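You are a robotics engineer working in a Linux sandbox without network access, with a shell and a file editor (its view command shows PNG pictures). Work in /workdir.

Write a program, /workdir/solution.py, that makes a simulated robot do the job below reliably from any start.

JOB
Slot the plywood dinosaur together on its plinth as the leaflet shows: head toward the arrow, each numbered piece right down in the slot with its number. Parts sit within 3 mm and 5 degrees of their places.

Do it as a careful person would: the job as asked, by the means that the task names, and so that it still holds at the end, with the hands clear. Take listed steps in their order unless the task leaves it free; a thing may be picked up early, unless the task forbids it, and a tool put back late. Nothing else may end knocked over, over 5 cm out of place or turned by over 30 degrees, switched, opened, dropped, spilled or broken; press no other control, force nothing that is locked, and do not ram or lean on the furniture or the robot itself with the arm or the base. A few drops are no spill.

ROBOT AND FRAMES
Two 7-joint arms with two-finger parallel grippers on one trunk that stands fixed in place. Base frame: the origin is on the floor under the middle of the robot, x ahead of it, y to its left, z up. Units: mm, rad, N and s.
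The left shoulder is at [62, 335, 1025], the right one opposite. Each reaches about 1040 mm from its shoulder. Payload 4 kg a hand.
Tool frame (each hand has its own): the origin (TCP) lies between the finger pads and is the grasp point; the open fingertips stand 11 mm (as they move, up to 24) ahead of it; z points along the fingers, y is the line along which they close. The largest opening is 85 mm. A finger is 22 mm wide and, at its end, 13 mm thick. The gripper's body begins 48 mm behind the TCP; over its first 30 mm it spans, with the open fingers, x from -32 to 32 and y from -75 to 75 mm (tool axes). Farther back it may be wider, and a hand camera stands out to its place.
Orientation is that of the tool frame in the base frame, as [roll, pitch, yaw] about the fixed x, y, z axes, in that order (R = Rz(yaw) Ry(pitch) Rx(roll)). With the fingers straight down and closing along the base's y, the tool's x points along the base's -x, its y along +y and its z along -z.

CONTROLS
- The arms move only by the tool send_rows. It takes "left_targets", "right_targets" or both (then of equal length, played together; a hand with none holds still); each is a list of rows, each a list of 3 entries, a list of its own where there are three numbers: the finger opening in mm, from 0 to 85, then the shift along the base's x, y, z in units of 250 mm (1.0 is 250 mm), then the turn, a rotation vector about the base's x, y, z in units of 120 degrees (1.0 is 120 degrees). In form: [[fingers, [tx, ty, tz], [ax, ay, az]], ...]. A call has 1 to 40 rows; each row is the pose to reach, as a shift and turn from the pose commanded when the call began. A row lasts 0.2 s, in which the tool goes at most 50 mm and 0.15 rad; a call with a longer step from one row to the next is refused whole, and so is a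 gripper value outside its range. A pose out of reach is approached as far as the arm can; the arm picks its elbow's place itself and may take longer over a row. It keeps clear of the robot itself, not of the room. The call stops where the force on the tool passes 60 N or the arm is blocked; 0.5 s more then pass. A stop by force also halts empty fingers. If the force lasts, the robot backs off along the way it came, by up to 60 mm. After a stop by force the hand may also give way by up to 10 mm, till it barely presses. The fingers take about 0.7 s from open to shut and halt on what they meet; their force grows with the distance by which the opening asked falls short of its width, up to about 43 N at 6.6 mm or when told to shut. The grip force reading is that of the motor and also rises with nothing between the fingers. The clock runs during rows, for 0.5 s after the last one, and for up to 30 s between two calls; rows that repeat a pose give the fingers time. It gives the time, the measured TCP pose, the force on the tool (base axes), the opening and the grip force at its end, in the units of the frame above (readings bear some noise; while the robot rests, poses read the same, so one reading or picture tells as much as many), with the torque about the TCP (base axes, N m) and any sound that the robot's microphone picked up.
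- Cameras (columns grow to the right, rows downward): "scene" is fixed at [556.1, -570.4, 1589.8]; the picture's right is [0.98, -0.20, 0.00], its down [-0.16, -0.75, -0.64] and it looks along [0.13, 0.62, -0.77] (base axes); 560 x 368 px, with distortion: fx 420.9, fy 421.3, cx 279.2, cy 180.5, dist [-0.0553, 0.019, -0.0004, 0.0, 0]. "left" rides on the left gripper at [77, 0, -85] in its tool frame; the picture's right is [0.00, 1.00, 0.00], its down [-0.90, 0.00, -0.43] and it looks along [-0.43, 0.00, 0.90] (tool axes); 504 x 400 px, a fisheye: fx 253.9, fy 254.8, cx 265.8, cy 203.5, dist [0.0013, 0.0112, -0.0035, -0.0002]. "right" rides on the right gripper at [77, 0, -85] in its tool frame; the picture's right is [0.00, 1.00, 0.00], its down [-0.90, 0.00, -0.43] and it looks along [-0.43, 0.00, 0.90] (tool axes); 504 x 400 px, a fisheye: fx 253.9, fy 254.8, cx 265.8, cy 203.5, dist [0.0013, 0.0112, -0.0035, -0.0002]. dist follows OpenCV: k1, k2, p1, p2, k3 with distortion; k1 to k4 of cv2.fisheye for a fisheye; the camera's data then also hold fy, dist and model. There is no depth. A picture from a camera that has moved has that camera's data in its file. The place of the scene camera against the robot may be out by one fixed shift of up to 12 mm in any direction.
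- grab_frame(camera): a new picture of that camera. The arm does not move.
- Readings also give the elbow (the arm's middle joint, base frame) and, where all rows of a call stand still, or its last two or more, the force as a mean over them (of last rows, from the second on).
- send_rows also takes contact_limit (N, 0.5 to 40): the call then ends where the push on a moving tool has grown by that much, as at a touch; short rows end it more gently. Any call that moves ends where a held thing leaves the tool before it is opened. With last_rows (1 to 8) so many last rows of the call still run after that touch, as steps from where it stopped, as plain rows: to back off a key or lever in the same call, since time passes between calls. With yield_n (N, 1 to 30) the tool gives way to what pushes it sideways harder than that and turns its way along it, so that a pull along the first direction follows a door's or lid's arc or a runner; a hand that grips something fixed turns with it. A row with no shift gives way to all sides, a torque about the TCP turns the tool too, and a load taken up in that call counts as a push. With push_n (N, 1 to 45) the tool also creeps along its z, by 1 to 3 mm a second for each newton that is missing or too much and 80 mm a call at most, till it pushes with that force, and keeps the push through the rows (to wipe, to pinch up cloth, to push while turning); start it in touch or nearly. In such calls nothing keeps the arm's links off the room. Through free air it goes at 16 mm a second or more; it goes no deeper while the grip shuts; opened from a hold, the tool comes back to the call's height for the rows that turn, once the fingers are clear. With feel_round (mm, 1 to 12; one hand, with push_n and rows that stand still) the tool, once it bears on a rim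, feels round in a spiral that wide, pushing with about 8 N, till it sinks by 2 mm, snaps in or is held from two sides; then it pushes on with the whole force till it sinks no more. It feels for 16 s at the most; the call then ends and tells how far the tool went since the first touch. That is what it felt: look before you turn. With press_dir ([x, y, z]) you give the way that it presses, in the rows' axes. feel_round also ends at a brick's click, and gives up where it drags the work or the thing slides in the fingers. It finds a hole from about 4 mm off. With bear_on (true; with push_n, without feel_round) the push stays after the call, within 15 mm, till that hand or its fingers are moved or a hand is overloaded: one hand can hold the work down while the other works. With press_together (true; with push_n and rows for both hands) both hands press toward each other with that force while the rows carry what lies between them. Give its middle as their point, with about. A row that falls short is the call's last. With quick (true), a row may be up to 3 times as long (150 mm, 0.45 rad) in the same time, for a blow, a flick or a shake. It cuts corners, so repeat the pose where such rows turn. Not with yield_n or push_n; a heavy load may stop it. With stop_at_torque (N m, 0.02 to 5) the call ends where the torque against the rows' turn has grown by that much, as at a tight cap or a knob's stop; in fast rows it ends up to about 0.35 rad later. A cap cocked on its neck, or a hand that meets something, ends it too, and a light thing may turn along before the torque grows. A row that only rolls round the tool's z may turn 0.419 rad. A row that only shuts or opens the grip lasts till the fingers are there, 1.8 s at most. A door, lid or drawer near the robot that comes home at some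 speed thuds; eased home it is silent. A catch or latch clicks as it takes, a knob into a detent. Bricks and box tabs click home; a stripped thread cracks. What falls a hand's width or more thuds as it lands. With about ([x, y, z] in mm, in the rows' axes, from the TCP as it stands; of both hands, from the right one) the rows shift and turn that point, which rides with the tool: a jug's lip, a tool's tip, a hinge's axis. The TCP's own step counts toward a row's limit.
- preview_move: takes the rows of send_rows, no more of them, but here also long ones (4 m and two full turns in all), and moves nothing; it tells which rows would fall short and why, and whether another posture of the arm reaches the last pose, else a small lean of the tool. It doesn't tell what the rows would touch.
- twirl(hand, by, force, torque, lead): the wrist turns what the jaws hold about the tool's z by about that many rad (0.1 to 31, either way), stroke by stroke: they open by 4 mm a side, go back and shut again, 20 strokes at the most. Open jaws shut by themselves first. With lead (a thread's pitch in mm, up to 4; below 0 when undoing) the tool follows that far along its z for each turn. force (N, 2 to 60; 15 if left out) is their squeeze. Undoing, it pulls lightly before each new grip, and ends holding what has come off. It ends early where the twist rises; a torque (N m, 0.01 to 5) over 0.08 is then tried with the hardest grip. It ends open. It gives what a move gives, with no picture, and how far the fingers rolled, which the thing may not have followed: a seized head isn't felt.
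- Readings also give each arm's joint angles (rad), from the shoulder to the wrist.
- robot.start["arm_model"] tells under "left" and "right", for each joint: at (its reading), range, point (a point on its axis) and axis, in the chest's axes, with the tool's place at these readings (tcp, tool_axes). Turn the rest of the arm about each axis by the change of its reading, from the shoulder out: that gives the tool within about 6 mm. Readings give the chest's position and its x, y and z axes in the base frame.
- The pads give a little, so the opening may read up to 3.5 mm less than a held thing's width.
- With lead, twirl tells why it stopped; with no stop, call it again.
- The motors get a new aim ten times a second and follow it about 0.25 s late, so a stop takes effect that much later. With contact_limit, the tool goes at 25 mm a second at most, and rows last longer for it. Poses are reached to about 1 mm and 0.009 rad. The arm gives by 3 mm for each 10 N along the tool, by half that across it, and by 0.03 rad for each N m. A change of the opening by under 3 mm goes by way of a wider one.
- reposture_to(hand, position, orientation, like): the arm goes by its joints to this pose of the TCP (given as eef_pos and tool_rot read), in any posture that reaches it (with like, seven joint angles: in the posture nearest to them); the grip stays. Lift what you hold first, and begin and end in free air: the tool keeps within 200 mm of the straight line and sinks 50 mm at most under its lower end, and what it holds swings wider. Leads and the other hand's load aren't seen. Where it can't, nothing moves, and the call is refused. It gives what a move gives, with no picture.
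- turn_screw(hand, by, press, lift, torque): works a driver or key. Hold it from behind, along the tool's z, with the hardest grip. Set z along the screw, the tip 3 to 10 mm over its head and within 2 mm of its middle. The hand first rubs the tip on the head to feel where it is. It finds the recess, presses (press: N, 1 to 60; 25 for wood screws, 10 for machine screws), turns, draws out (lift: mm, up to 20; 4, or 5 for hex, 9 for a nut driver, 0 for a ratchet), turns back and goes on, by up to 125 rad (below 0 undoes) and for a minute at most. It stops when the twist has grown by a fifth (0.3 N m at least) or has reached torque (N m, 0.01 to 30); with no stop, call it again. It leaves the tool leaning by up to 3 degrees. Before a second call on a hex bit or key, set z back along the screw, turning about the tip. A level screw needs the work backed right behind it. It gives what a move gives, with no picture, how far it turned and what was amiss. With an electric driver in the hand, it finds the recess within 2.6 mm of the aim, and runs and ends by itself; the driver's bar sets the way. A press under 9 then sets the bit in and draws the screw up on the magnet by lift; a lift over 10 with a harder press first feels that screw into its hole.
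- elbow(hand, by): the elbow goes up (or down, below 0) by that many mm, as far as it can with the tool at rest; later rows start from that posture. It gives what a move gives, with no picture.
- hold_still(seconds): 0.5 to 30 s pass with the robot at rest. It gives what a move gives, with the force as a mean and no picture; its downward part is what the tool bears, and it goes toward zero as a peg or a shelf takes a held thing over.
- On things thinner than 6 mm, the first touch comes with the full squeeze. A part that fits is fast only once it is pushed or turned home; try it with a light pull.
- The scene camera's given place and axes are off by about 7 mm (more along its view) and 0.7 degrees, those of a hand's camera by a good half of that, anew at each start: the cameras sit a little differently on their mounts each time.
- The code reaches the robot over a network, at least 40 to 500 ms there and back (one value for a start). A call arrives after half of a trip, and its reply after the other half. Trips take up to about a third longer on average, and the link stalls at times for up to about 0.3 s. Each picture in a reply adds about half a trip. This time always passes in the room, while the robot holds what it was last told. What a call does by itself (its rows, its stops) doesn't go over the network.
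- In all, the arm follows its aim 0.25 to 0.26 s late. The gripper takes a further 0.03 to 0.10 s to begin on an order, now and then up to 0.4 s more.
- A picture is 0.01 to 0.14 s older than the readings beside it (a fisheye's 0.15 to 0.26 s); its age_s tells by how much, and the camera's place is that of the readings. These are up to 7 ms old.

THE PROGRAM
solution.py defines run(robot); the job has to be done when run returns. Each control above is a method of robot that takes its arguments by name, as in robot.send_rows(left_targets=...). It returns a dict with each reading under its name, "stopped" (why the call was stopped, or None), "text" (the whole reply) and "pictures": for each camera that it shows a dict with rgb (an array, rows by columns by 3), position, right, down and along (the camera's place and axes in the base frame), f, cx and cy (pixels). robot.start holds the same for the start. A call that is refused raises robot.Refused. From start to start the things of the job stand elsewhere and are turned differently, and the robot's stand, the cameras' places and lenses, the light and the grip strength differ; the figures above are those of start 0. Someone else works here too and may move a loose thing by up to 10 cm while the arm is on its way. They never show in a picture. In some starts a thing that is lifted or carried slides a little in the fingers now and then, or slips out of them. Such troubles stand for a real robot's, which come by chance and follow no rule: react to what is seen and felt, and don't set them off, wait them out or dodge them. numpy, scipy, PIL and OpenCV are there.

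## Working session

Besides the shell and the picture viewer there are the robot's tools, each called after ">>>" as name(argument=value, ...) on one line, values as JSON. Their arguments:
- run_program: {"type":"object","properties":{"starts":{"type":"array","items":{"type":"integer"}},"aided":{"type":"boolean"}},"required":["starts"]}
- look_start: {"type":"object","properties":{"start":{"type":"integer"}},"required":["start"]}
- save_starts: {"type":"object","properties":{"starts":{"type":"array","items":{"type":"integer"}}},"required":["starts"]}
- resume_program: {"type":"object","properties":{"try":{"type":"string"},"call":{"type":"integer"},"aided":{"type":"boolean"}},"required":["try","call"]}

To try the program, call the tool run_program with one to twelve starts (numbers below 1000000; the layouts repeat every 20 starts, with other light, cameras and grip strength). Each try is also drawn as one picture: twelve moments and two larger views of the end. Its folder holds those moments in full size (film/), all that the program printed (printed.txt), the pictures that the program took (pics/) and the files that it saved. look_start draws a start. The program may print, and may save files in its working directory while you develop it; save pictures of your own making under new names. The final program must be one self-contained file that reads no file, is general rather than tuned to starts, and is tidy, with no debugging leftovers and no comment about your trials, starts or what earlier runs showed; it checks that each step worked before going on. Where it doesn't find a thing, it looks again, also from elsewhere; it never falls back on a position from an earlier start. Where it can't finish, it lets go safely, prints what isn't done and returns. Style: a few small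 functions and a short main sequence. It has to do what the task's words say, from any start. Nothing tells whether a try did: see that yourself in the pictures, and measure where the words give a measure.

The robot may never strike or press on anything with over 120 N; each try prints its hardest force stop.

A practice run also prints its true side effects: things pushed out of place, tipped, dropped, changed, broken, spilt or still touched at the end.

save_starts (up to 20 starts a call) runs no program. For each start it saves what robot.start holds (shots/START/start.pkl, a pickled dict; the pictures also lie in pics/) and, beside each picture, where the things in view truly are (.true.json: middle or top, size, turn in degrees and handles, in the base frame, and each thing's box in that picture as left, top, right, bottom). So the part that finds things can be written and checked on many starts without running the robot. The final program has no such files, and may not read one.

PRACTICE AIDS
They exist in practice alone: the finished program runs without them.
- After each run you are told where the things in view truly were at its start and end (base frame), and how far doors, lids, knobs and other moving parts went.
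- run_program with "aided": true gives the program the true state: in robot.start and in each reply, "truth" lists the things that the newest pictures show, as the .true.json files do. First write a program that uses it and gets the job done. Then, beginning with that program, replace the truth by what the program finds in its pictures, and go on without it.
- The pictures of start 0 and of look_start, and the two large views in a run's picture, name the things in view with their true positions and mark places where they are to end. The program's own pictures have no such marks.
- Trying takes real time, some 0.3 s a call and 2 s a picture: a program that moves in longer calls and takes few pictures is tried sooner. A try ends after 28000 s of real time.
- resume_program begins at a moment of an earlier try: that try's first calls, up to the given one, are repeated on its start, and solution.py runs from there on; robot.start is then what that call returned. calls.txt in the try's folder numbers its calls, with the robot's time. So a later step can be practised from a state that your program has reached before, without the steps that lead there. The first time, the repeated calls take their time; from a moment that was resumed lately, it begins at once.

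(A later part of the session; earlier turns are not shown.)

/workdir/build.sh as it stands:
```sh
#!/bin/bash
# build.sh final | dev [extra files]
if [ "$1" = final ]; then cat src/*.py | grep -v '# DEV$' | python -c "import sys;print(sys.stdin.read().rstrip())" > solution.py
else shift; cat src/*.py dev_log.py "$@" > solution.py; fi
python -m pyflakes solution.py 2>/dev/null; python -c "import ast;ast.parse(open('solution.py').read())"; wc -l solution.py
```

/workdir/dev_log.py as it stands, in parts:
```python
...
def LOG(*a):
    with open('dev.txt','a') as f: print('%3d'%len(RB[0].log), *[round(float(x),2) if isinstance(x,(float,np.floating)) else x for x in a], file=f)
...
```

>>> run_program(starts=[230,231,232,233,234,235,236,237,238,239])

```text
start 230: the program ran to its end; ended at 991 s after 581 calls; force stops 0; side effects: none; picture: runs/039_start230/film.png
truly, at the start (base frame, mm): model plinth middle [680.0, -228.0, 749.0], turned -33.0 degrees; fore leg piece middle [755.0, 129.0, 790.0], turned -90.0 degrees; hind leg piece middle [755.0, 17.0, 790.0], turned -90.0 degrees; dinosaur spine middle [643.0, 125.0, 772.0], turned -90.0 degrees; horn piece middle [699.0, 96.0, 779.0], turned -90.0 degrees; neck frill middle [755.0, 243.0, 780.0], turned -90.0 degrees; shoulder rib middle [587.0, 9.0, 776.0], turned -90.0 degrees; chest rib middle [699.0, 247.0, 781.0], turned -90.0 degrees; belly rib middle [699.0, 11.0, 785.0], turned -90.0 degrees; flank rib middle [587.0, 247.0, 778.0], turned -90.0 degrees; loin rib middle [587.0, 155.0, 773.0], turned -90.0 degrees; large tail bone middle [699.0, 157.0, 769.0], turned -90.0 degrees; small tail bone middle [587.0, 83.0, 767.0], turned -90.0 degrees; green plug middle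 [562.0, 416.0, 746.0], turned 180.0 degrees; blue plug middle [605.0, 438.0, 746.0], turned 180.0 degrees; yellow plug middle [691.0, 406.0, 746.0], turned 180.0 degrees
truly, at the end (base frame, mm): model plinth middle [630.0, -165.0, 749.0], turned -128.0 degrees; fore leg piece middle [669.0, -116.0, 789.0], turned -38.0 degrees; hind leg piece middle [591.0, -215.0, 789.0], turned -38.0 degrees; dinosaur spine middle [630.0, -166.0, 824.0], turned -128.0 degrees; horn piece middle [698.0, -80.0, 846.0], turned -38.0 degrees; neck frill middle [684.0, -97.0, 842.0], turned -38.0 degrees; shoulder rib middle [656.0, -132.0, 830.0], turned -38.0 degrees; chest rib middle [643.0, -149.0, 828.0], turned -38.0 degrees; belly rib middle [630.0, -165.0, 826.0], turned -38.0 degrees; flank rib middle [617.0, -182.0, 831.0], turned -38.0 degrees; loin rib middle [604.0, -198.0, 833.0], turned -38.0 degrees; large tail bone middle [576.0, -233.0, 826.0], turned -38.0 degrees; small tail bone middle [563.0, -251.0, 821.0], turned -39.0 degrees; green plug middle [562.0, 416.0, 746.0], turned 180.0 degrees; blue plug middle [605.0, 438.0, 746.0], turned 180.0 degrees; planet gear middle [596.0, -480.0, 747.0], turned -90.0 degrees
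The dinosaur is complete.

start 231: the program ran to its end; ended at 941 s after 479 calls; force stops 0; side effects: none; picture: runs/039_start231/film.png
truly, at the start (base frame, mm): model plinth middle [674.0, -292.0, 749.0], turned -145.0 degrees; fore leg piece middle [755.0, 129.0, 790.0], turned -90.0 degrees; hind leg piece middle [755.0, 17.0, 790.0], turned -90.0 degrees; dinosaur spine middle [643.0, 125.0, 772.0], turned -90.0 degrees; horn piece middle [699.0, 96.0, 779.0], turned -90.0 degrees; neck frill middle [755.0, 243.0, 780.0], turned -90.0 degrees; shoulder rib middle [587.0, 9.0, 776.0], turned -90.0 degrees; chest rib middle [699.0, 247.0, 781.0], turned -90.0 degrees; belly rib middle [699.0, 11.0, 785.0], turned -90.0 degrees; flank rib middle [587.0, 247.0, 778.0], turned -90.0 degrees; loin rib middle [587.0, 155.0, 773.0], turned -90.0 degrees; large tail bone middle [699.0, 157.0, 769.0], turned -90.0 degrees; small tail bone middle [587.0, 83.0, 767.0], turned -90.0 degrees; green plug middle [562.0, 416.0, 746.0], turned 180.0 degrees; planet gear middle [596.0, -480.0, 747.0], turned -90.0 degrees; blue plug middle [605.0, 438.0, 746.0], turned 180.0 degrees
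truly, at the end (base frame, mm): model plinth middle [626.0, -166.0, 749.0], turned -135.0 degrees; fore leg piece middle [671.0, -121.0, 789.0], turned -45.0 degrees; hind leg piece middle [582.0, -210.0, 789.0], turned -45.0 degrees; dinosaur spine middle [625.0, -166.0, 824.0], turned -135.0 degrees; horn piece middle [703.0, -89.0, 846.0], turned -45.0 degrees; neck frill middle [688.0, -104.0, 842.0], turned -44.0 degrees; shoulder rib middle [656.0, -136.0, 830.0], turned -45.0 degrees; chest rib middle [641.0, -151.0, 828.0], turned -45.0 degrees; belly rib middle [626.0, -166.0, 826.0], turned -45.0 degrees; flank rib middle [612.0, -180.0, 831.0], turned -45.0 degrees; loin rib middle [597.0, -195.0, 833.0], turned -45.0 degrees; large tail bone middle [565.0, -227.0, 826.0], turned -45.0 degrees; small tail bone middle [549.0, -243.0, 821.0], turned -45.0 degrees; planet gear middle [596.0, -480.0, 747.0], turned -90.0 degrees; planet gear middle [681.0, -485.0, 747.0], turned -83.0 degrees; ring gear middle [611.0, -600.0, 747.0], turned -90.0 degrees
The dinosaur is complete.

start 232: the program ran to its end; ended at 2423 s after 700 calls; force stops 0; side effects: none; picture: runs/039_start232/film.png
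truly, at the start (base frame, mm): model plinth middle [656.0, -92.0, 749.0], turned 50.0 degrees; fore leg piece middle [755.0, 229.0, 790.0], turned -90.0 degrees; hind leg piece middle [755.0, 117.0, 790.0], turned -90.0 degrees; dinosaur spine middle [643.0, 225.0, 772.0], turned -90.0 degrees; horn piece middle [699.0, 196.0, 779.0], turned -90.0 degrees; neck frill middle [755.0, 343.0, 780.0], turned -90.0 degrees; shoulder rib middle [587.0, 109.0, 776.0], turned -90.0 degrees; chest rib middle [699.0, 347.0, 781.0], turned -90.0 degrees; belly rib middle [699.0, 111.0, 785.0], turned -90.0 degrees; flank rib middle [587.0, 347.0, 778.0], turned -90.0 degrees; loin rib middle [587.0, 255.0, 773.0], turned -90.0 degrees; large tail bone middle [699.0, 257.0, 769.0], turned -90.0 degrees; small tail bone middle [587.0, 183.0, 767.0], turned -90.0 degrees; green plug middle [562.0, 516.0, 746.0], turned 180.0 degrees; blue plug middle [605.0, 538.0, 746.0], turned 180.0 degrees; yellow plug middle [691.0, 506.0, 746.0], turned 180.0 degrees
truly, at the end (base frame, mm): model plinth middle [622.0, -61.0, 749.0], turned -136.0 degrees; fore leg piece middle [725.0, 212.0, 783.0], turned -91.0 degrees; hind leg piece middle [755.0, 117.0, 790.0], turned -90.0 degrees; dinosaur spine middle [643.0, 225.0, 772.0], turned -90.0 degrees; horn piece middle [700.0, 193.0, 779.0], turned -89.0 degrees; neck frill middle [755.0, 343.0, 780.0], turned -90.0 degrees; shoulder rib middle [587.0, 109.0, 776.0], turned -90.0 degrees; chest rib middle [699.0, 347.0, 781.0], turned -90.0 degrees; belly rib middle [699.0, 111.0, 785.0], turned -90.0 degrees; flank rib middle [587.0, 347.0, 778.0], turned -90.0 degrees; loin rib middle [587.0, 255.0, 773.0], turned -90.0 degrees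; large tail bone middle [699.0, 257.0, 769.0], turned -90.0 degrees; small tail bone middle [587.0, 183.0, 767.0], turned -90.0 degrees; planet gear middle [596.0, -380.0, 747.0], turned -90.0 degrees; green plug middle [562.0, 516.0, 746.0], turned 180.0 degrees; ring gear middle [611.0, -500.0, 747.0], turned -90.0 degrees
Trouble: the left hand was stopped on its way.
Trouble: the left hand didn't get to its place.
Trouble: the left hand didn't get to its place.
Trouble: the left hand didn't get to its place.
Trouble: the left hand didn't get to its place.
Trouble: the left hand didn't get to its place.
Giving up: the same step went wrong six times.
Not in place: fore legs, hind legs, spine, shoulder rib (3), chest rib (4), belly rib (5), flank rib (6), loin rib (7), large tail bone (8), small tail bone (9), frill (2), horns (1).

start 233: the program ran to its end; ended at 1108 s after 597 calls; force stops 0; side effects: none; picture: runs/039_start233/film.png
truly, at the start (base frame, mm): model plinth middle [627.0, -223.0, 749.0], turned 73.0 degrees; fore leg piece middle [755.0, 129.0, 790.0], turned -90.0 degrees; hind leg piece middle [755.0, 17.0, 790.0], turned -90.0 degrees; dinosaur spine middle [643.0, 125.0, 772.0], turned -90.0 degrees; horn piece middle [699.0, 96.0, 779.0], turned -90.0 degrees; neck frill middle [755.0, 243.0, 780.0], turned -90.0 degrees; shoulder rib middle [587.0, 9.0, 776.0], turned -90.0 degrees; chest rib middle [699.0, 247.0, 781.0], turned -90.0 degrees; belly rib middle [699.0, 11.0, 785.0], turned -90.0 degrees; flank rib middle [587.0, 247.0, 778.0], turned -90.0 degrees; loin rib middle [587.0, 155.0, 773.0], turned -90.0 degrees; large tail bone middle [699.0, 157.0, 769.0], turned -90.0 degrees; small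 tail bone middle [587.0, 83.0, 767.0], turned -90.0 degrees; green plug middle [562.0, 416.0, 746.0], turned 180.0 degrees; blue plug middle [605.0, 438.0, 746.0], turned 180.0 degrees; yellow plug middle [691.0, 406.0, 746.0], turned 180.0 degrees
truly, at the end (base frame, mm): model plinth middle [622.0, -155.0, 749.0], turned -134.0 degrees; fore leg piece middle [666.0, -110.0, 789.0], turned -44.0 degrees; hind leg piece middle [578.0, -201.0, 789.0], turned -44.0 degrees; dinosaur spine middle [621.0, -156.0, 824.0], turned -134.0 degrees; horn piece middle [698.0, -77.0, 846.0], turned -44.0 degrees; neck frill middle [683.0, -93.0, 842.0], turned -44.0 degrees; shoulder rib middle [651.0, -125.0, 830.0], turned -44.0 degrees; chest rib middle [637.0, -140.0, 828.0], turned -44.0 degrees; belly rib middle [622.0, -156.0, 826.0], turned -44.0 degrees; flank rib middle [607.0, -170.0, 831.0], turned -44.0 degrees; loin rib middle [593.0, -185.0, 833.0], turned -44.0 degrees; large tail bone middle [561.0, -218.0, 826.0], turned -44.0 degrees; small tail bone middle [546.0, -234.0, 821.0], turned -44.0 degrees; green plug middle [562.0, 416.0, 746.0], turned 180.0 degrees; blue plug middle [605.0, 438.0, 746.0], turned 180.0 degrees; planet gear middle [596.0, -480.0, 747.0], turned -90.0 degrees
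The dinosaur is complete.

start 234: the program ran to its end; ended at 987 s after 535 calls; force stops 0; side effects: none; picture: runs/039_start234/film.png
truly, at the start (base frame, mm): model plinth middle [667.0, -218.0, 749.0], turned 125.0 degrees; fore leg piece middle [755.0, 179.0, 790.0], turned -90.0 degrees; hind leg piece middle [755.0, 67.0, 790.0], turned -90.0 degrees; dinosaur spine middle [643.0, 175.0, 772.0], turned -90.0 degrees; horn piece middle [699.0, 146.0, 779.0], turned -90.0 degrees; neck frill middle [755.0, 293.0, 780.0], turned -90.0 degrees; shoulder rib middle [587.0, 59.0, 776.0], turned -90.0 degrees; chest rib middle [699.0, 297.0, 781.0], turned -90.0 degrees; belly rib middle [699.0, 61.0, 785.0], turned -90.0 degrees; flank rib middle [587.0, 297.0, 778.0], turned -90.0 degrees; loin rib middle [587.0, 205.0, 773.0], turned -90.0 degrees; large tail bone middle [699.0, 207.0, 769.0], turned -90.0 degrees; small tail bone middle [587.0, 133.0, 767.0], turned -90.0 degrees; green plug middle [562.0, 466.0, 746.0], turned 180.0 degrees; blue plug middle [605.0, 488.0, 746.0], turned 180.0 degrees; yellow plug middle [691.0, 456.0, 746.0], turned 180.0 degrees
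truly, at the end (base frame, mm): model plinth middle [614.0, -106.0, 749.0], turned -135.0 degrees; fore leg piece middle [659.0, -61.0, 789.0], turned -45.0 degrees; hind leg piece middle [570.0, -151.0, 789.0], turned -45.0 degrees; dinosaur spine middle [614.0, -107.0, 824.0], turned -135.0 degrees; horn piece middle [691.0, -29.0, 846.0], turned -45.0 degrees; neck frill middle [676.0, -44.0, 842.0], turned -43.0 degrees; shoulder rib middle [644.0, -76.0, 830.0], turned -45.0 degrees; chest rib middle [629.0, -91.0, 828.0], turned -45.0 degrees; belly rib middle [614.0, -106.0, 826.0], turned -45.0 degrees; flank rib middle [599.0, -121.0, 831.0], turned -45.0 degrees; loin rib middle [585.0, -136.0, 833.0], turned -45.0 degrees; large tail bone middle [553.0, -168.0, 826.0], turned -45.0 degrees; small tail bone middle [537.0, -183.0, 821.0], turned -45.0 degrees; green plug middle [562.0, 466.0, 746.0], turned 180.0 degrees; planet gear middle [596.0, -430.0, 747.0], turned -90.0 degrees; blue plug middle [605.0, 488.0, 746.0], turned 180.0 degrees
The dinosaur is complete.

start 235: the program ran to its end; ended at 1333 s after 633 calls; force stops 0; side effects: none; picture: runs/039_start235/film.png
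truly, at the start (base frame, mm): model plinth middle [716.0, -261.0, 749.0], turned 158.0 degrees; fore leg piece middle [755.0, 129.0, 790.0], turned -90.0 degrees; hind leg piece middle [755.0, 17.0, 790.0], turned -90.0 degrees; dinosaur spine middle [643.0, 125.0, 772.0], turned -90.0 degrees; horn piece middle [699.0, 96.0, 779.0], turned -90.0 degrees; neck frill middle [755.0, 243.0, 780.0], turned -90.0 degrees; shoulder rib middle [587.0, 9.0, 776.0], turned -90.0 degrees; chest rib middle [699.0, 247.0, 781.0], turned -90.0 degrees; belly rib middle [699.0, 11.0, 785.0], turned -90.0 degrees; flank rib middle [587.0, 247.0, 778.0], turned -90.0 degrees; loin rib middle [587.0, 155.0, 773.0], turned -90.0 degrees; large tail bone middle [699.0, 157.0, 769.0], turned -90.0 degrees; small tail bone middle [587.0, 83.0, 767.0], turned -90.0 degrees; green plug middle [562.0, 416.0, 746.0], turned 180.0 degrees; blue plug middle [605.0, 438.0, 746.0], turned 180.0 degrees; yellow plug middle [691.0, 406.0, 746.0], turned 180.0 degrees
truly, at the end (base frame, mm): model plinth middle [626.0, -162.0, 749.0], turned -135.0 degrees; fore leg piece middle [670.0, -117.0, 789.0], turned -45.0 degrees; hind leg piece middle [582.0, -207.0, 789.0], turned -45.0 degrees; dinosaur spine middle [625.0, -163.0, 824.0], turned -135.0 degrees; horn piece middle [702.0, -84.0, 846.0], turned -44.0 degrees; neck frill middle [687.0, -100.0, 842.0], turned -44.0 degrees; shoulder rib middle [655.0, -132.0, 830.0], turned -45.0 degrees; chest rib middle [641.0, -147.0, 828.0], turned -45.0 degrees; belly rib middle [626.0, -162.0, 826.0], turned -45.0 degrees; flank rib middle [611.0, -177.0, 831.0], turned -45.0 degrees; loin rib middle [596.0, -192.0, 833.0], turned -44.0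 degrees; large tail bone middle [565.0, -224.0, 826.0], turned -44.0 degrees; small tail bone middle [549.0, -240.0, 821.0], turned -45.0 degrees; planet gear middle [596.0, -480.0, 747.0], turned -90.0 degrees; planet gear middle [681.0, -485.0, 747.0], turned -83.0 degrees; ring gear middle [611.0, -600.0, 747.0], turned -90.0 degrees
Trouble: the left hand was stopped on its way.
The dinosaur is complete.

start 236: the program ran to its end; ended at 1096 s after 538 calls; force stops 0; side effects: none; picture: runs/039_start236/film.png
truly, at the start (base frame, mm): model plinth middle [666.0, -222.0, 749.0], turned -171.0 degrees; fore leg piece middle [755.0, 129.0, 790.0], turned -90.0 degrees; hind leg piece middle [755.0, 17.0, 790.0], turned -90.0 degrees; dinosaur spine middle [643.0, 125.0, 772.0], turned -90.0 degrees; horn piece middle [699.0, 96.0, 779.0], turned -90.0 degrees; neck frill middle [755.0, 243.0, 780.0], turned -90.0 degrees; shoulder rib middle [587.0, 9.0, 776.0], turned -90.0 degrees; chest rib middle [699.0, 247.0, 781.0], turned -90.0 degrees; belly rib middle [699.0, 11.0, 785.0], turned -90.0 degrees; flank rib middle [587.0, 247.0, 778.0], turned -90.0 degrees; loin rib middle [587.0, 155.0, 773.0], turned -90.0 degrees; large tail bone middle [699.0, 157.0, 769.0], turned -90.0 degrees; small tail bone middle [587.0, 83.0, 767.0], turned -90.0 degrees; green plug middle [562.0, 416.0, 746.0], turned 180.0 degrees; blue plug middle [605.0, 438.0, 746.0], turned 180.0 degrees; planet gear middle [596.0, -480.0, 747.0], turned -90.0 degrees
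truly, at the end (base frame, mm): model plinth middle [623.0, -166.0, 749.0], turned -133.0 degrees; fore leg piece middle [666.0, -120.0, 789.0], turned -43.0 degrees; hind leg piece middle [580.0, -212.0, 789.0], turned -43.0 degrees; dinosaur spine middle [622.0, -167.0, 824.0], turned -133.0 degrees; horn piece middle [697.0, -86.0, 846.0], turned -43.0 degrees; neck frill middle [683.0, -102.0, 842.0], turned -42.0 degrees; shoulder rib middle [652.0, -135.0, 830.0], turned -43.0 degrees; chest rib middle [638.0, -151.0, 828.0], turned -43.0 degrees; belly rib middle [623.0, -166.0, 826.0], turned -43.0 degrees; flank rib middle [609.0, -181.0, 831.0], turned -44.0 degrees; loin rib middle [595.0, -197.0, 833.0], turned -44.0 degrees; large tail bone middle [564.0, -230.0, 826.0], turned -42.0 degrees; small tail bone middle [549.0, -246.0, 821.0], turned -43.0 degrees; planet gear middle [596.0, -480.0, 747.0], turned -90.0 degrees; planet gear middle [681.0, -485.0, 747.0], turned -83.0 degrees; ring gear middle [611.0, -600.0, 747.0], turned -90.0 degrees
The dinosaur is complete.

start 237: the program ran to its end; ended at 1051 s after 588 calls; force stops 0; side effects: none; picture: runs/039_start237/film.png
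truly, at the start (base frame, mm): model plinth middle [704.0, -268.0, 749.0], turned 12.0 degrees; fore leg piece middle [755.0, 129.0, 790.0], turned -90.0 degrees; hind leg piece middle [755.0, 17.0, 790.0], turned -90.0 degrees; dinosaur spine middle [643.0, 125.0, 772.0], turned -90.0 degrees; horn piece middle [699.0, 96.0, 779.0], turned -90.0 degrees; neck frill middle [755.0, 243.0, 780.0], turned -90.0 degrees; shoulder rib middle [587.0, 9.0, 776.0], turned -90.0 degrees; chest rib middle [699.0, 247.0, 781.0], turned -90.0 degrees; belly rib middle [699.0, 11.0, 785.0], turned -90.0 degrees; flank rib middle [587.0, 247.0, 778.0], turned -90.0 degrees; loin rib middle [587.0, 155.0, 773.0], turned -90.0 degrees; large tail bone middle [699.0, 157.0, 769.0], turned -90.0 degrees; small tail bone middle [587.0, 83.0, 767.0], turned -90.0 degrees; green plug middle [562.0, 416.0, 746.0], turned 180.0 degrees; blue plug middle [605.0, 438.0, 746.0], turned 180.0 degrees; yellow plug middle [691.0, 406.0, 746.0], turned 180.0 degrees
truly, at the end (base frame, mm): model plinth middle [622.0, -163.0, 749.0], turned -128.0 degrees; fore leg piece middle [661.0, -114.0, 789.0], turned -38.0 degrees; hind leg piece middle [583.0, -212.0, 789.0], turned -38.0 degrees; dinosaur spine middle [621.0, -164.0, 824.0], turned -129.0 degrees; horn piece middle [690.0, -78.0, 846.0], turned -39.0 degrees; neck frill middle [677.0, -95.0, 842.0], turned -38.0 degrees; shoulder rib middle [648.0, -130.0, 830.0], turned -39.0 degrees; chest rib middle [635.0, -147.0, 828.0], turned -39.0 degrees; belly rib middle [622.0, -163.0, 826.0], turned -39.0 degrees; flank rib middle [609.0, -179.0, 831.0], turned -39.0 degrees; loin rib middle [596.0, -196.0, 833.0], turned -39.0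 degrees; large tail bone middle [568.0, -231.0, 826.0], turned -39.0 degrees; small tail bone middle [554.0, -248.0, 821.0], turned -39.0 degrees; green plug middle [562.0, 416.0, 746.0], turned 180.0 degrees; blue plug middle [605.0, 438.0, 746.0], turned 180.0 degrees; planet gear middle [596.0, -480.0, 747.0], turned -90.0 degrees
The dinosaur is complete.

start 238: the program ran to its end; ended at 1008 s after 578 calls; force stops 0; side effects: none; picture: runs/039_start238/film.png
truly, at the start (base frame, mm): model plinth middle [712.0, -217.0, 749.0], turned -4.0 degrees; fore leg piece middle [755.0, 129.0, 790.0], turned -90.0 degrees; hind leg piece middle [755.0, 17.0, 790.0], turned -90.0 degrees; dinosaur spine middle [643.0, 125.0, 772.0], turned -90.0 degrees; horn piece middle [699.0, 96.0, 779.0], turned -90.0 degrees; neck frill middle [755.0, 243.0, 780.0], turned -90.0 degrees; shoulder rib middle [587.0, 9.0, 776.0], turned -90.0 degrees; chest rib middle [699.0, 247.0, 781.0], turned -90.0 degrees; belly rib middle [699.0, 11.0, 785.0], turned -90.0 degrees; flank rib middle [587.0, 247.0, 778.0], turned -90.0 degrees; loin rib middle [587.0, 155.0, 773.0], turned -90.0 degrees; large tail bone middle [699.0, 157.0, 769.0], turned -90.0 degrees; small tail bone middle [587.0, 83.0, 767.0], turned -90.0 degrees; green plug middle [562.0, 416.0, 746.0], turned 180.0 degrees; blue plug middle [605.0, 438.0, 746.0], turned 180.0 degrees; planet gear middle [596.0, -480.0, 747.0], turned -90.0 degrees
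truly, at the end (base frame, mm): model plinth middle [630.0, -163.0, 749.0], turned -131.0 degrees; fore leg piece middle [672.0, -116.0, 789.0], turned -41.0 degrees; hind leg piece middle [589.0, -211.0, 789.0], turned -41.0 degrees; dinosaur spine middle [630.0, -164.0, 824.0], turned -131.0 degrees; horn piece middle [702.0, -81.0, 846.0], turned -43.0 degrees; neck frill middle [688.0, -98.0, 842.0], turned -41.0 degrees; shoulder rib middle [658.0, -132.0, 830.0], turned -41.0 degrees; chest rib middle [644.0, -148.0, 828.0], turned -41.0 degrees; belly rib middle [630.0, -164.0, 826.0], turned -41.0 degrees; flank rib middle [616.0, -179.0, 831.0], turned -41.0 degrees; loin rib middle [603.0, -195.0, 833.0], turned -41.0 degrees; large tail bone middle [573.0, -229.0, 826.0], turned -41.0 degrees; small tail bone middle [559.0, -246.0, 821.0], turned -40.0 degrees; green plug middle [562.0, 416.0, 746.0], turned 180.0 degrees; blue plug middle [605.0, 438.0, 746.0], turned 180.0 degrees; planet gear middle [596.0, -480.0, 747.0], turned -90.0 degrees
The dinosaur is complete.

start 239: the program ran to its end; ended at 824 s after 493 calls; force stops 0; side effects: none; picture: runs/039_start239/film.png
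truly, at the start (base frame, mm): model plinth middle [702.0, -246.0, 749.0], turned -101.0 degrees; fore leg piece middle [755.0, 79.0, 790.0], turned -90.0 degrees; hind leg piece middle [755.0, -33.0, 790.0], turned -90.0 degrees; dinosaur spine middle [643.0, 75.0, 772.0], turned -90.0 degrees; horn piece middle [699.0, 46.0, 779.0], turned -90.0 degrees; neck frill middle [755.0, 193.0, 780.0], turned -90.0 degrees; shoulder rib middle [587.0, -41.0, 776.0], turned -90.0 degrees; chest rib middle [699.0, 197.0, 781.0], turned -90.0 degrees; belly rib middle [699.0, -39.0, 785.0], turned -90.0 degrees; flank rib middle [587.0, 197.0, 778.0], turned -90.0 degrees; loin rib middle [587.0, 105.0, 773.0], turned -90.0 degrees; large tail bone middle [699.0, 107.0, 769.0], turned -90.0 degrees; small tail bone middle [587.0, 33.0, 767.0], turned -90.0 degrees; green plug middle [562.0, 366.0, 746.0], turned 180.0 degrees; blue plug middle [605.0, 388.0, 746.0], turned 180.0 degrees; yellow plug middle [691.0, 356.0, 746.0], turned 180.0 degrees
truly, at the end (base frame, mm): model plinth middle [620.0, -208.0, 749.0], turned -129.0 degrees; fore leg piece middle [660.0, -160.0, 789.0], turned -40.0 degrees; hind leg piece middle [580.0, -257.0, 789.0], turned -40.0 degrees; dinosaur spine middle [620.0, -209.0, 824.0], turned -130.0 degrees; horn piece middle [690.0, -125.0, 846.0], turned -40.0 degrees; neck frill middle [676.0, -141.0, 842.0], turned -39.0 degrees; shoulder rib middle [647.0, -176.0, 830.0], turned -40.0 degrees; chest rib middle [634.0, -192.0, 828.0], turned -40.0 degrees; belly rib middle [620.0, -208.0, 826.0], turned -40.0 degrees; flank rib middle [607.0, -225.0, 831.0], turned -40.0 degrees; loin rib middle [593.0, -241.0, 833.0], turned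 -40.0 degrees; large tail bone middle [565.0, -275.0, 826.0], turned -40.0 degrees; small tail bone middle [551.0, -292.0, 821.0], turned -40.0 degrees; green plug middle [562.0, 366.0, 746.0], turned 180.0 degrees; blue plug middle [605.0, 388.0, 746.0], turned 180.0 degrees; red plug middle [648.0, 402.0, 746.0], turned 180.0 degrees
The dinosaur is complete.
```

View /workdir/runs/039_start232/film.png

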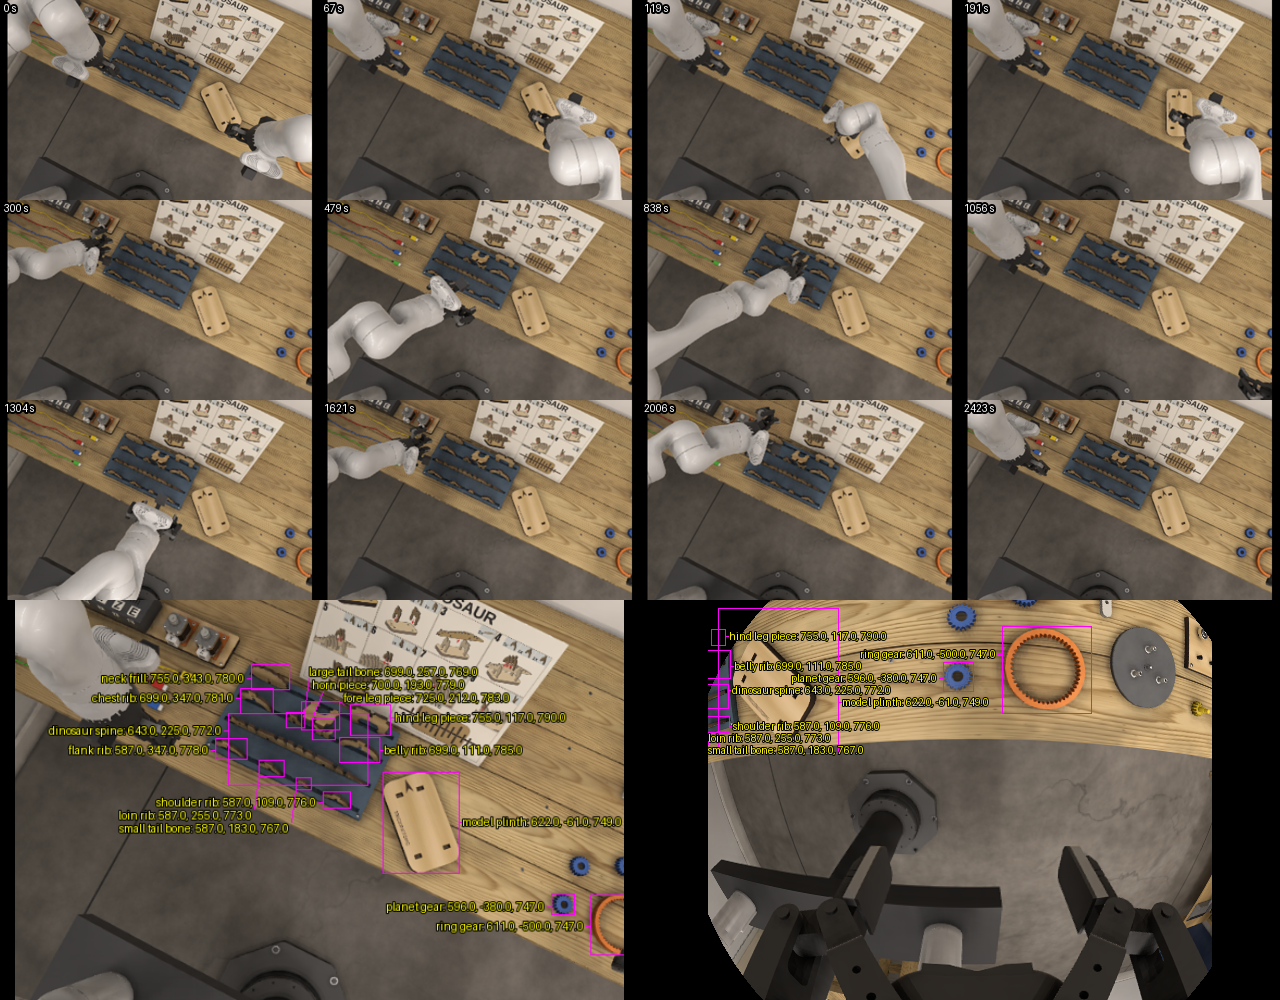

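```bash
cd /workdir; ls runs/039_start232 runs/039_start232/film; ls runs/039_start232/pics | grep png | tr '\n' ' '; echo; head -3 runs/039_start232/calls.txt; cat dev_resume.py
```

```text
runs/039_start232:
calls.txt
film
film.png
pics
printed.txt
solution.py

runs/039_start232/film:
00_0s.png
01_67s.png
02_119s.png
03_191s.png
04_300s.png
05_479s.png
06_838s.png
07_1056s.png
08_1304s.png
09_1621s.png
10_2006s.png
11_2423s.png
000_left.png 000_right.png 000_scene.png 007_left.png 013_right.png 017_right.png 022_right.png 027_right.png 032_right.png 037_right.png 039_right.png 051_right.png 053_right.png 065_right.png 067_right.png 079_right.png 081_right.png 092_right.png 095_right.png 106_right.png 108_right.png 119_right.png 121_right.png 131_right.png 134_right.png 144_right.png 150_left.png 154_left.png 159_left.png 163_left.png 168_left.png 172_left.png 175_left.png 177_left.png 179_left.png 181_left.png 184_left.png 188_left.png 211_right.png 216_left.png 221_left.png 225_left.png 227_left.png 229_left.png 232_left.png 234_left.png 236_left.png 240_left.png 245_left.png 250_left.png 255_left.png 260_left.png 265_left.png 272_right.png 277_right.png 282_right.png 286_right.png 291_right.png 295_right.png 301_left.png 306_left.png 310_left.png 314_left.png 331_right.png 336_left.png 340_left.png 344_left.png 346_left.png 348_left.png 351_left.png 353_left.png 355_left.png 359_left.png 363_left.png 368_left.png 372_left.png 377_left.png 381_left.png 388_right.png 392_right.png 397_right.png 401_right.png 408_left.png 412_left.png 416_left.png 420_left.png 437_right.png 442_left.png 446_left.png 450_left.png 452_left.png 454_left.png 456_left.png 458_left.png 460_left.png 465_left.png 469_left.png 473_left.png 477_left.png 482_left.png 486_left.png 490_left.png 494_left.png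 501_right.png 505_right.png 509_right.png 514_right.png 520_left.png 524_left.png 528_left.png 533_left.png 549_right.png 554_left.png 558_left.png 562_left.png 564_left.png 566_left.png 568_left.png 570_left.png 573_left.png 577_left.png 581_left.png 585_left.png 589_left.png 594_left.png 598_left.png 604_right.png 609_right.png 613_right.png 617_right.png 621_right.png 626_right.png 632_left.png 636_left.png 640_left.png 644_left.png 660_right.png 666_left.png 670_left.png 674_left.png 676_left.png 678_left.png 680_left.png 682_left.png 684_left.png 688_left.png 692_left.png 696_left.png 701_left.png 705_left.png 709_left.png 715_right.png 720_right.png 724_right.png 728_right.png 732_right.png 736_right.png 742_left.png 747_left.png 751_left.png 755_left.png 
1 7.5 s reposture_to
2 8.5 s send_rows
3 18.0 s reposture_to
def _run(robot):
    for h in ('left', 'right'): pass
    bench = Bench(robot)
    left, right, rack, model = bench.left, bench.right, bench.rack, bench.model
    bench.clear()
    truth = {NAMES.get(t['name'], t['name']): t['centre'] for c in ('scene',) for t in robot.grab_frame(camera=c)['truth']}
    rack.find(left); left.park()
    over = overview(right, place_of(rack.at)[1] - 290); right.park()
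    truth.update({NAMES.get(t['name'], t['name']): t['centre'] for n, kw, o in RB[0].log if n == 'grab_frame' for t in o['truth']})
    Z = [789, 789, 824, 830, 828, 826, 831, 833, 826, 821, 842, 846]
    for piece, z in zip(KIT, Z):
        c = truth.get(piece.name.split(' (')[0])
        if c is None or abs(c[2] - z) > 1.5 or c[1] > place_of(rack.at)[1] - 175: break
        model.built.append(piece)
    LOG('DROP resumed; built', len(model.built))
    model.find(right, place_of(rack.at)[1] - 290)
    calibrate(right, model, radians(30)); right.park()
    calibrate(left, model, radians(-42))
    rack.survey(left, bench.missing())
    LOG('LENS', left.lens.tolist(), right.lens.tolist())
    try: insist(bench, build_in, bench.missing()[0]); LOG('pinch RECOVERED')
    except Trouble: LOG('FAILED')
    bench.clear()
_obstacles = obstacles
def obstacles(bench, slabs):
    pickle.dump(([(next(k for k, p in enumerate(KIT) if p.slab is s), at) for s, at in slabs], bench.rack.at, bench.model.at), open(f'case{len(RB[0].log)}.pkl', 'wb'))
    return _obstacles(bench, slabs)
```

```bash
cd /workdir && sed -n 165,215p runs/039_start232/calls.txt | tr '\n' ';'; echo; sed -n 280,312p runs/039_start232/calls.txt | tr '\n' ';'; python - <<'E'
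from PIL import Image
fs=['188_left','216_left','306_left','310_left']
W=Image.new('RGB',(2016,1600))
for i,f in enumerate(fs): W.paste(Image.open(f'runs/039_start232/pics/{f}.png').resize((1008,800),Image.BICUBIC),(1008*(i%2),800*(i//2)))
W.save('v/t.png')
E
```

```text
165 338.2 s send_rows;166 339.7 s send_rows;167 340.4 s send_rows;168 341.6 s send_rows;169 343.6 s send_rows;170 352.2 s reposture_to;171 353.2 s send_rows;172 357.2 s reposture_to;173 358.2 s send_rows;174 361.3 s reposture_to;175 362.3 s send_rows;176 362.4 s grab_frame;177 367.1 s reposture_to;178 368.1 s send_rows;179 371.4 s reposture_to;180 373.2 s send_rows;181 373.3 s grab_frame;182 375.2 s send_rows;183 380.0 s reposture_to;184 381.1 s send_rows;185 381.1 s grab_frame;186 387.6 s reposture_to;187 389.2 s send_rows;188 390.2 s send_rows;189 390.3 s grab_frame;190 394.6 s send_rows;191 394.7 s grab_frame;192 399.1 s send_rows;193 399.2 s grab_frame;194 403.8 s send_rows;195 403.9 s grab_frame;196 408.1 s send_rows;197 408.2 s grab_frame;198 412.1 s send_rows;199 412.2 s grab_frame;200 419.3 s send_rows;201 422.6 s reposture_to;202 424.5 s send_rows;203 424.6 s grab_frame;204 426.5 s send_rows;205 430.8 s reposture_to;206 432.2 s send_rows;207 432.3 s grab_frame;208 452.9 s send_rows;209 455.9 s reposture_to;210 457.3 s send_rows;211 457.4 s grab_frame;212 479.1 s send_rows;213 483.1 s reposture_to;214 484.5 s send_rows;215 484.6 s grab_frame;
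280 793.0 s send_rows;281 796.0 s reposture_to;282 797.0 s send_rows;283 797.1 s grab_frame;284 801.5 s reposture_to;285 802.5 s send_rows;286 805.8 s reposture_to;287 807.7 s send_rows;288 807.8 s grab_frame;289 809.7 s send_rows;290 814.5 s reposture_to;291 815.5 s send_rows;292 815.6 s grab_frame;293 822.1 s reposture_to;294 823.7 s send_rows;295 824.7 s send_rows;296 824.8 s grab_frame;297 829.3 s send_rows;298 829.4 s grab_frame;299 833.3 s send_rows;300 833.4 s grab_frame;301 837.7 s send_rows;302 837.8 s grab_frame;303 842.5 s send_rows;304 842.6 s grab_frame;305 846.8 s send_rows;306 846.9 s grab_frame;307 853.4 s send_rows;308 856.4 s reposture_to;309 859.0 s send_rows;310 859.0 s grab_frame;311 861.1 s send_rows;312 865.4 s reposture_to;
```

View /workdir/v/t.png

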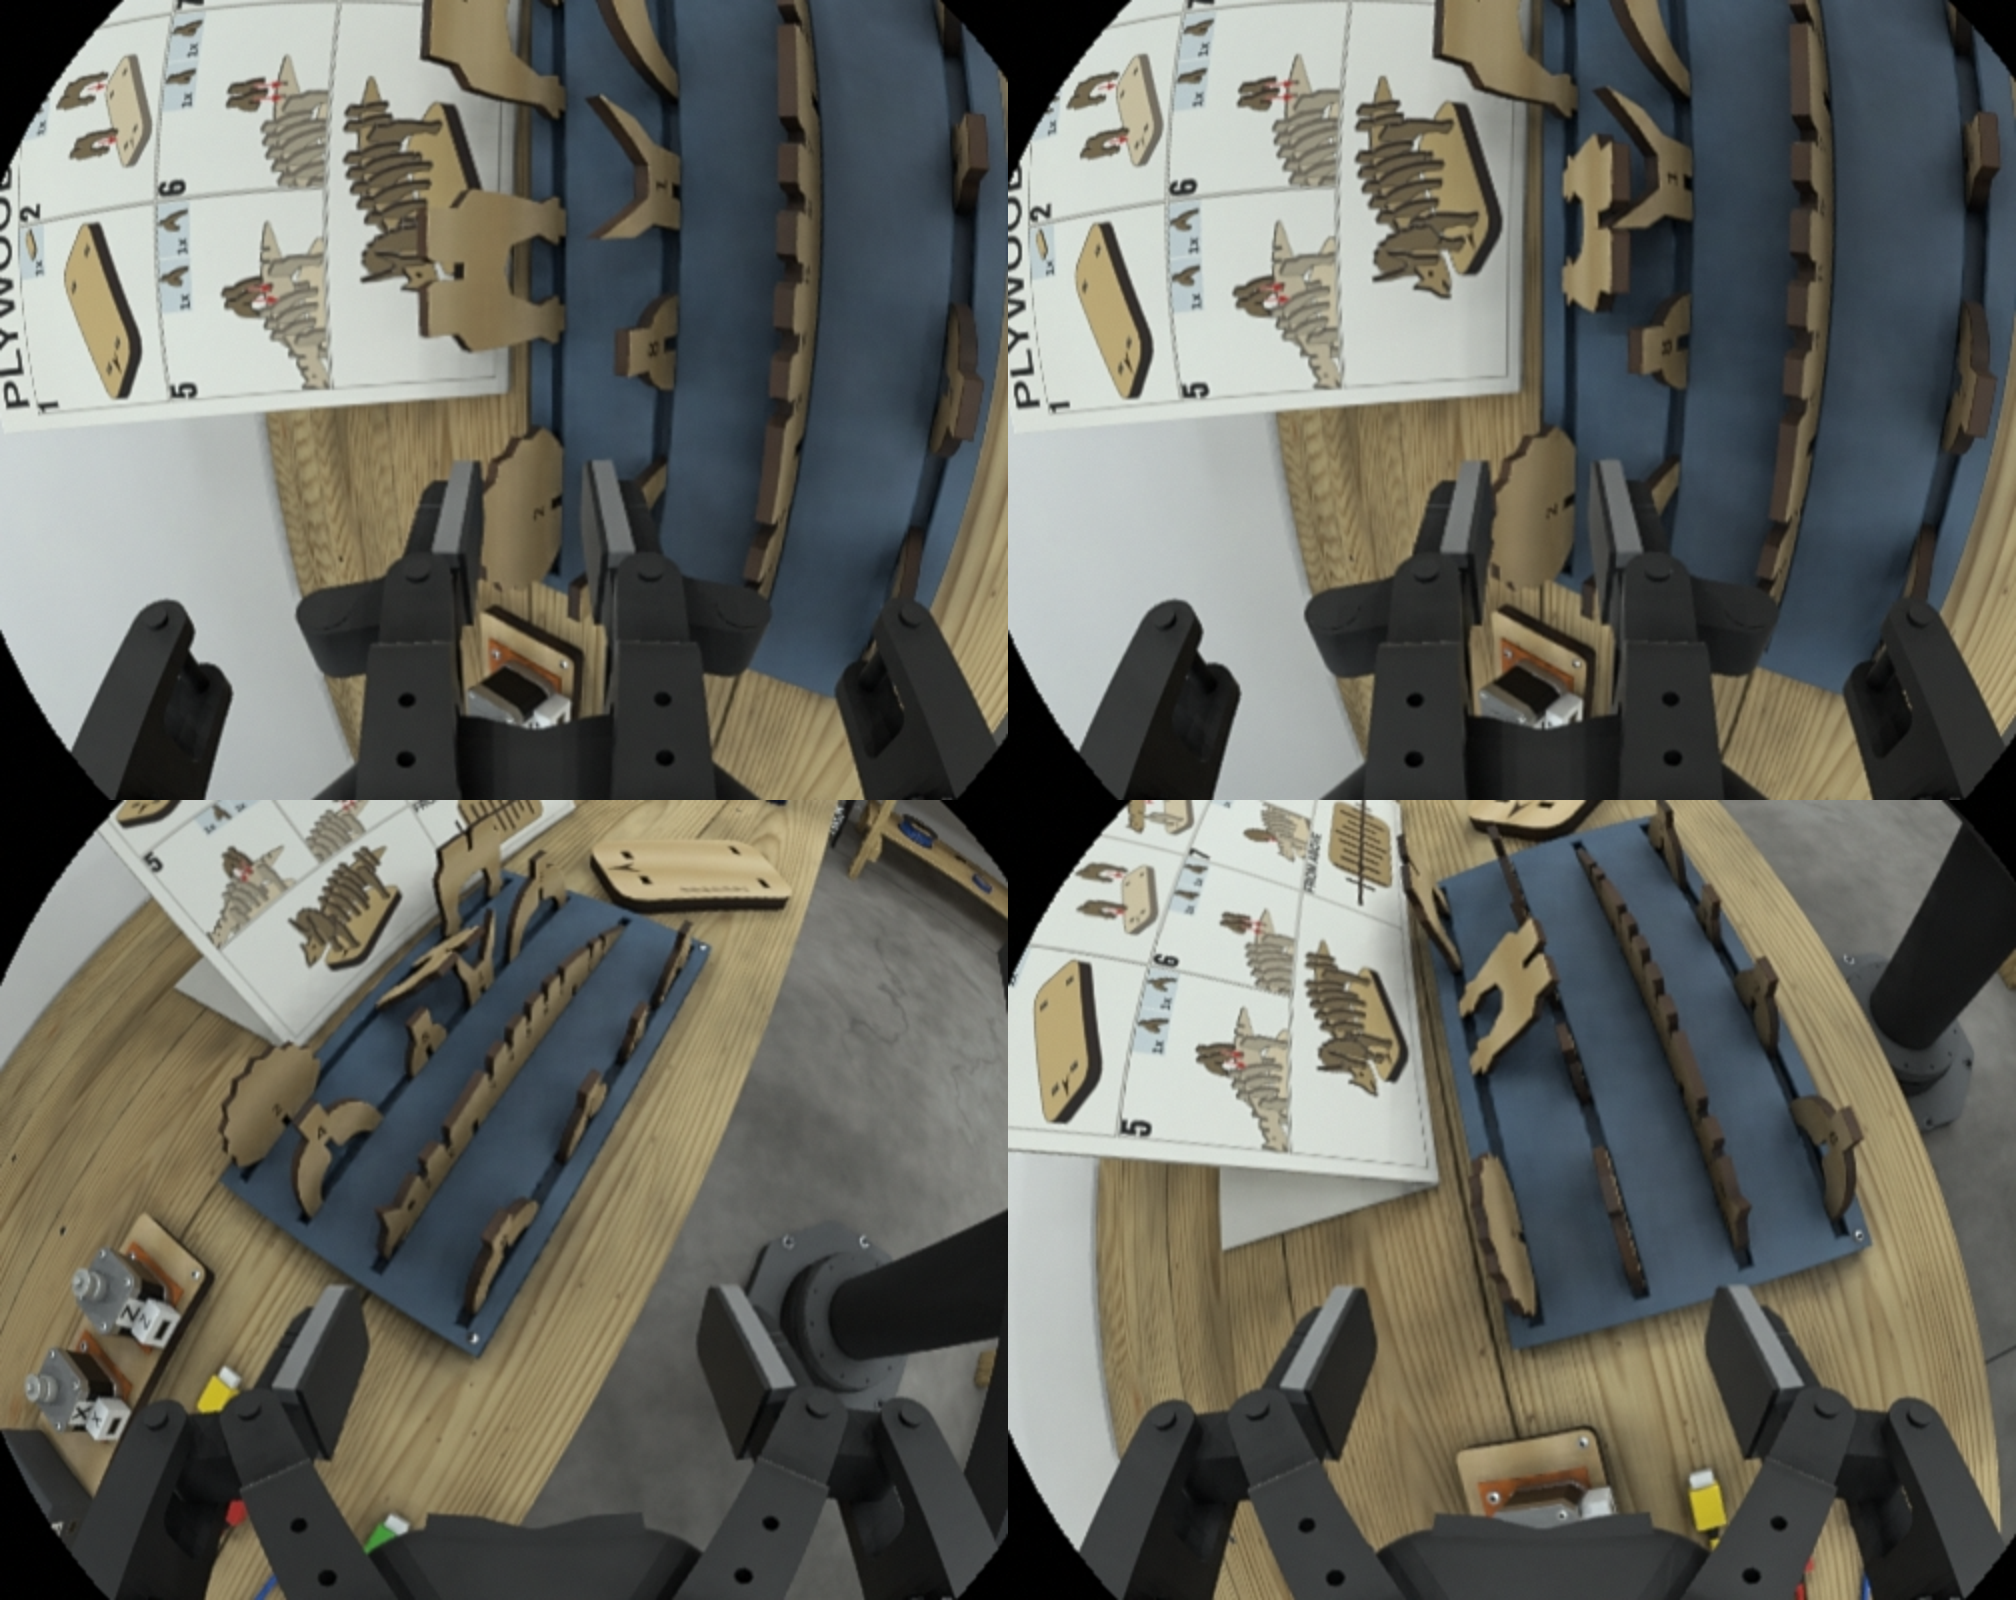

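```bash
cd /workdir && sed -n 158,166p runs/039_start232/calls.txt | tr '\n' ';'; cat > dev_text.py <<'E'
_run0 = _run
def _run(robot):
    LOG('DROP start text', robot.start.get('stopped'), robot.start['text'][:900])
    _run0(robot)
E
sed -i 's/range(6):\n        try/&/' /dev/null; ./build.sh dev dev_resume.py dev_text.py; cat >> solution.py <<'E'
def insist(bench, step, *arguments):
    try: return step(bench, *arguments)
    except Trouble as t:
        LOG("TROUBLE", repr(t)[8:], __import__("traceback").format_exc()); raise
E
```

```text
158 324.1 s send_rows;159 325.3 s send_rows;160 327.1 s send_rows;161 331.3 s reposture_to;162 332.9 s send_rows;163 335.6 s send_rows;164 337.0 s send_rows;165 338.2 s send_rows;166 339.7 s send_rows;1328 solution.pysed: couldn't edit /dev/null: not a regular file
```

>>> resume_program(try="039_start232", call=169, aided=true)

```text
start 232: the program ran to its end; ended at 1474 s after 280 calls; force stops 0; side effects: tri fore on the floor; picture: runs/040_start232/film.png
truly, at the start (base frame, mm): model plinth middle [656.0, -92.0, 749.0], turned 50.0 degrees; fore leg piece middle [755.0, 229.0, 790.0], turned -90.0 degrees; hind leg piece middle [755.0, 117.0, 790.0], turned -90.0 degrees; dinosaur spine middle [643.0, 225.0, 772.0], turned -90.0 degrees; horn piece middle [699.0, 196.0, 779.0], turned -90.0 degrees; neck frill middle [755.0, 343.0, 780.0], turned -90.0 degrees; shoulder rib middle [587.0, 109.0, 776.0], turned -90.0 degrees; chest rib middle [699.0, 347.0, 781.0], turned -90.0 degrees; belly rib middle [699.0, 111.0, 785.0], turned -90.0 degrees; flank rib middle [587.0, 347.0, 778.0], turned -90.0 degrees; loin rib middle [587.0, 255.0, 773.0], turned -90.0 degrees; large tail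 bone middle [699.0, 257.0, 769.0], turned -90.0 degrees; small tail bone middle [587.0, 183.0, 767.0], turned -90.0 degrees; green plug middle [562.0, 516.0, 746.0], turned 180.0 degrees; blue plug middle [605.0, 538.0, 746.0], turned 180.0 degrees; yellow plug middle [691.0, 506.0, 746.0], turned 180.0 degrees
truly, at the end (base frame, mm): model plinth middle [630.0, -60.0, 749.0], turned -138.0 degrees; fore leg piece middle [224.0, 387.0, 32.0], turned -180.0 degrees; hind leg piece middle [755.0, 117.0, 790.0], turned -90.0 degrees; dinosaur spine middle [643.0, 225.0, 772.0], turned -90.0 degrees; horn piece middle [699.0, 196.0, 779.0], turned -90.0 degrees; neck frill middle [755.0, 343.0, 780.0], turned -90.0 degrees; shoulder rib middle [587.0, 109.0, 776.0], turned -90.0 degrees; chest rib middle [699.0, 347.0, 781.0], turned -90.0 degrees; belly rib middle [699.0, 111.0, 785.0], turned -90.0 degrees; flank rib middle [587.0, 347.0, 778.0], turned -90.0 degrees; loin rib middle [587.0, 255.0, 773.0], turned -90.0 degrees; large tail bone middle [699.0, 257.0, 769.0], turned -90.0 degrees; small tail bone middle [587.0, 183.0, 767.0], turned -90.0 degrees; planet gear middle [596.0, -380.0, 747.0], turned -90.0 degrees; ring gear middle [611.0, -500.0, 747.0], turned -90.0 degrees; blue plug middle [605.0, 538.0, 746.0], turned 180.0 degrees
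```

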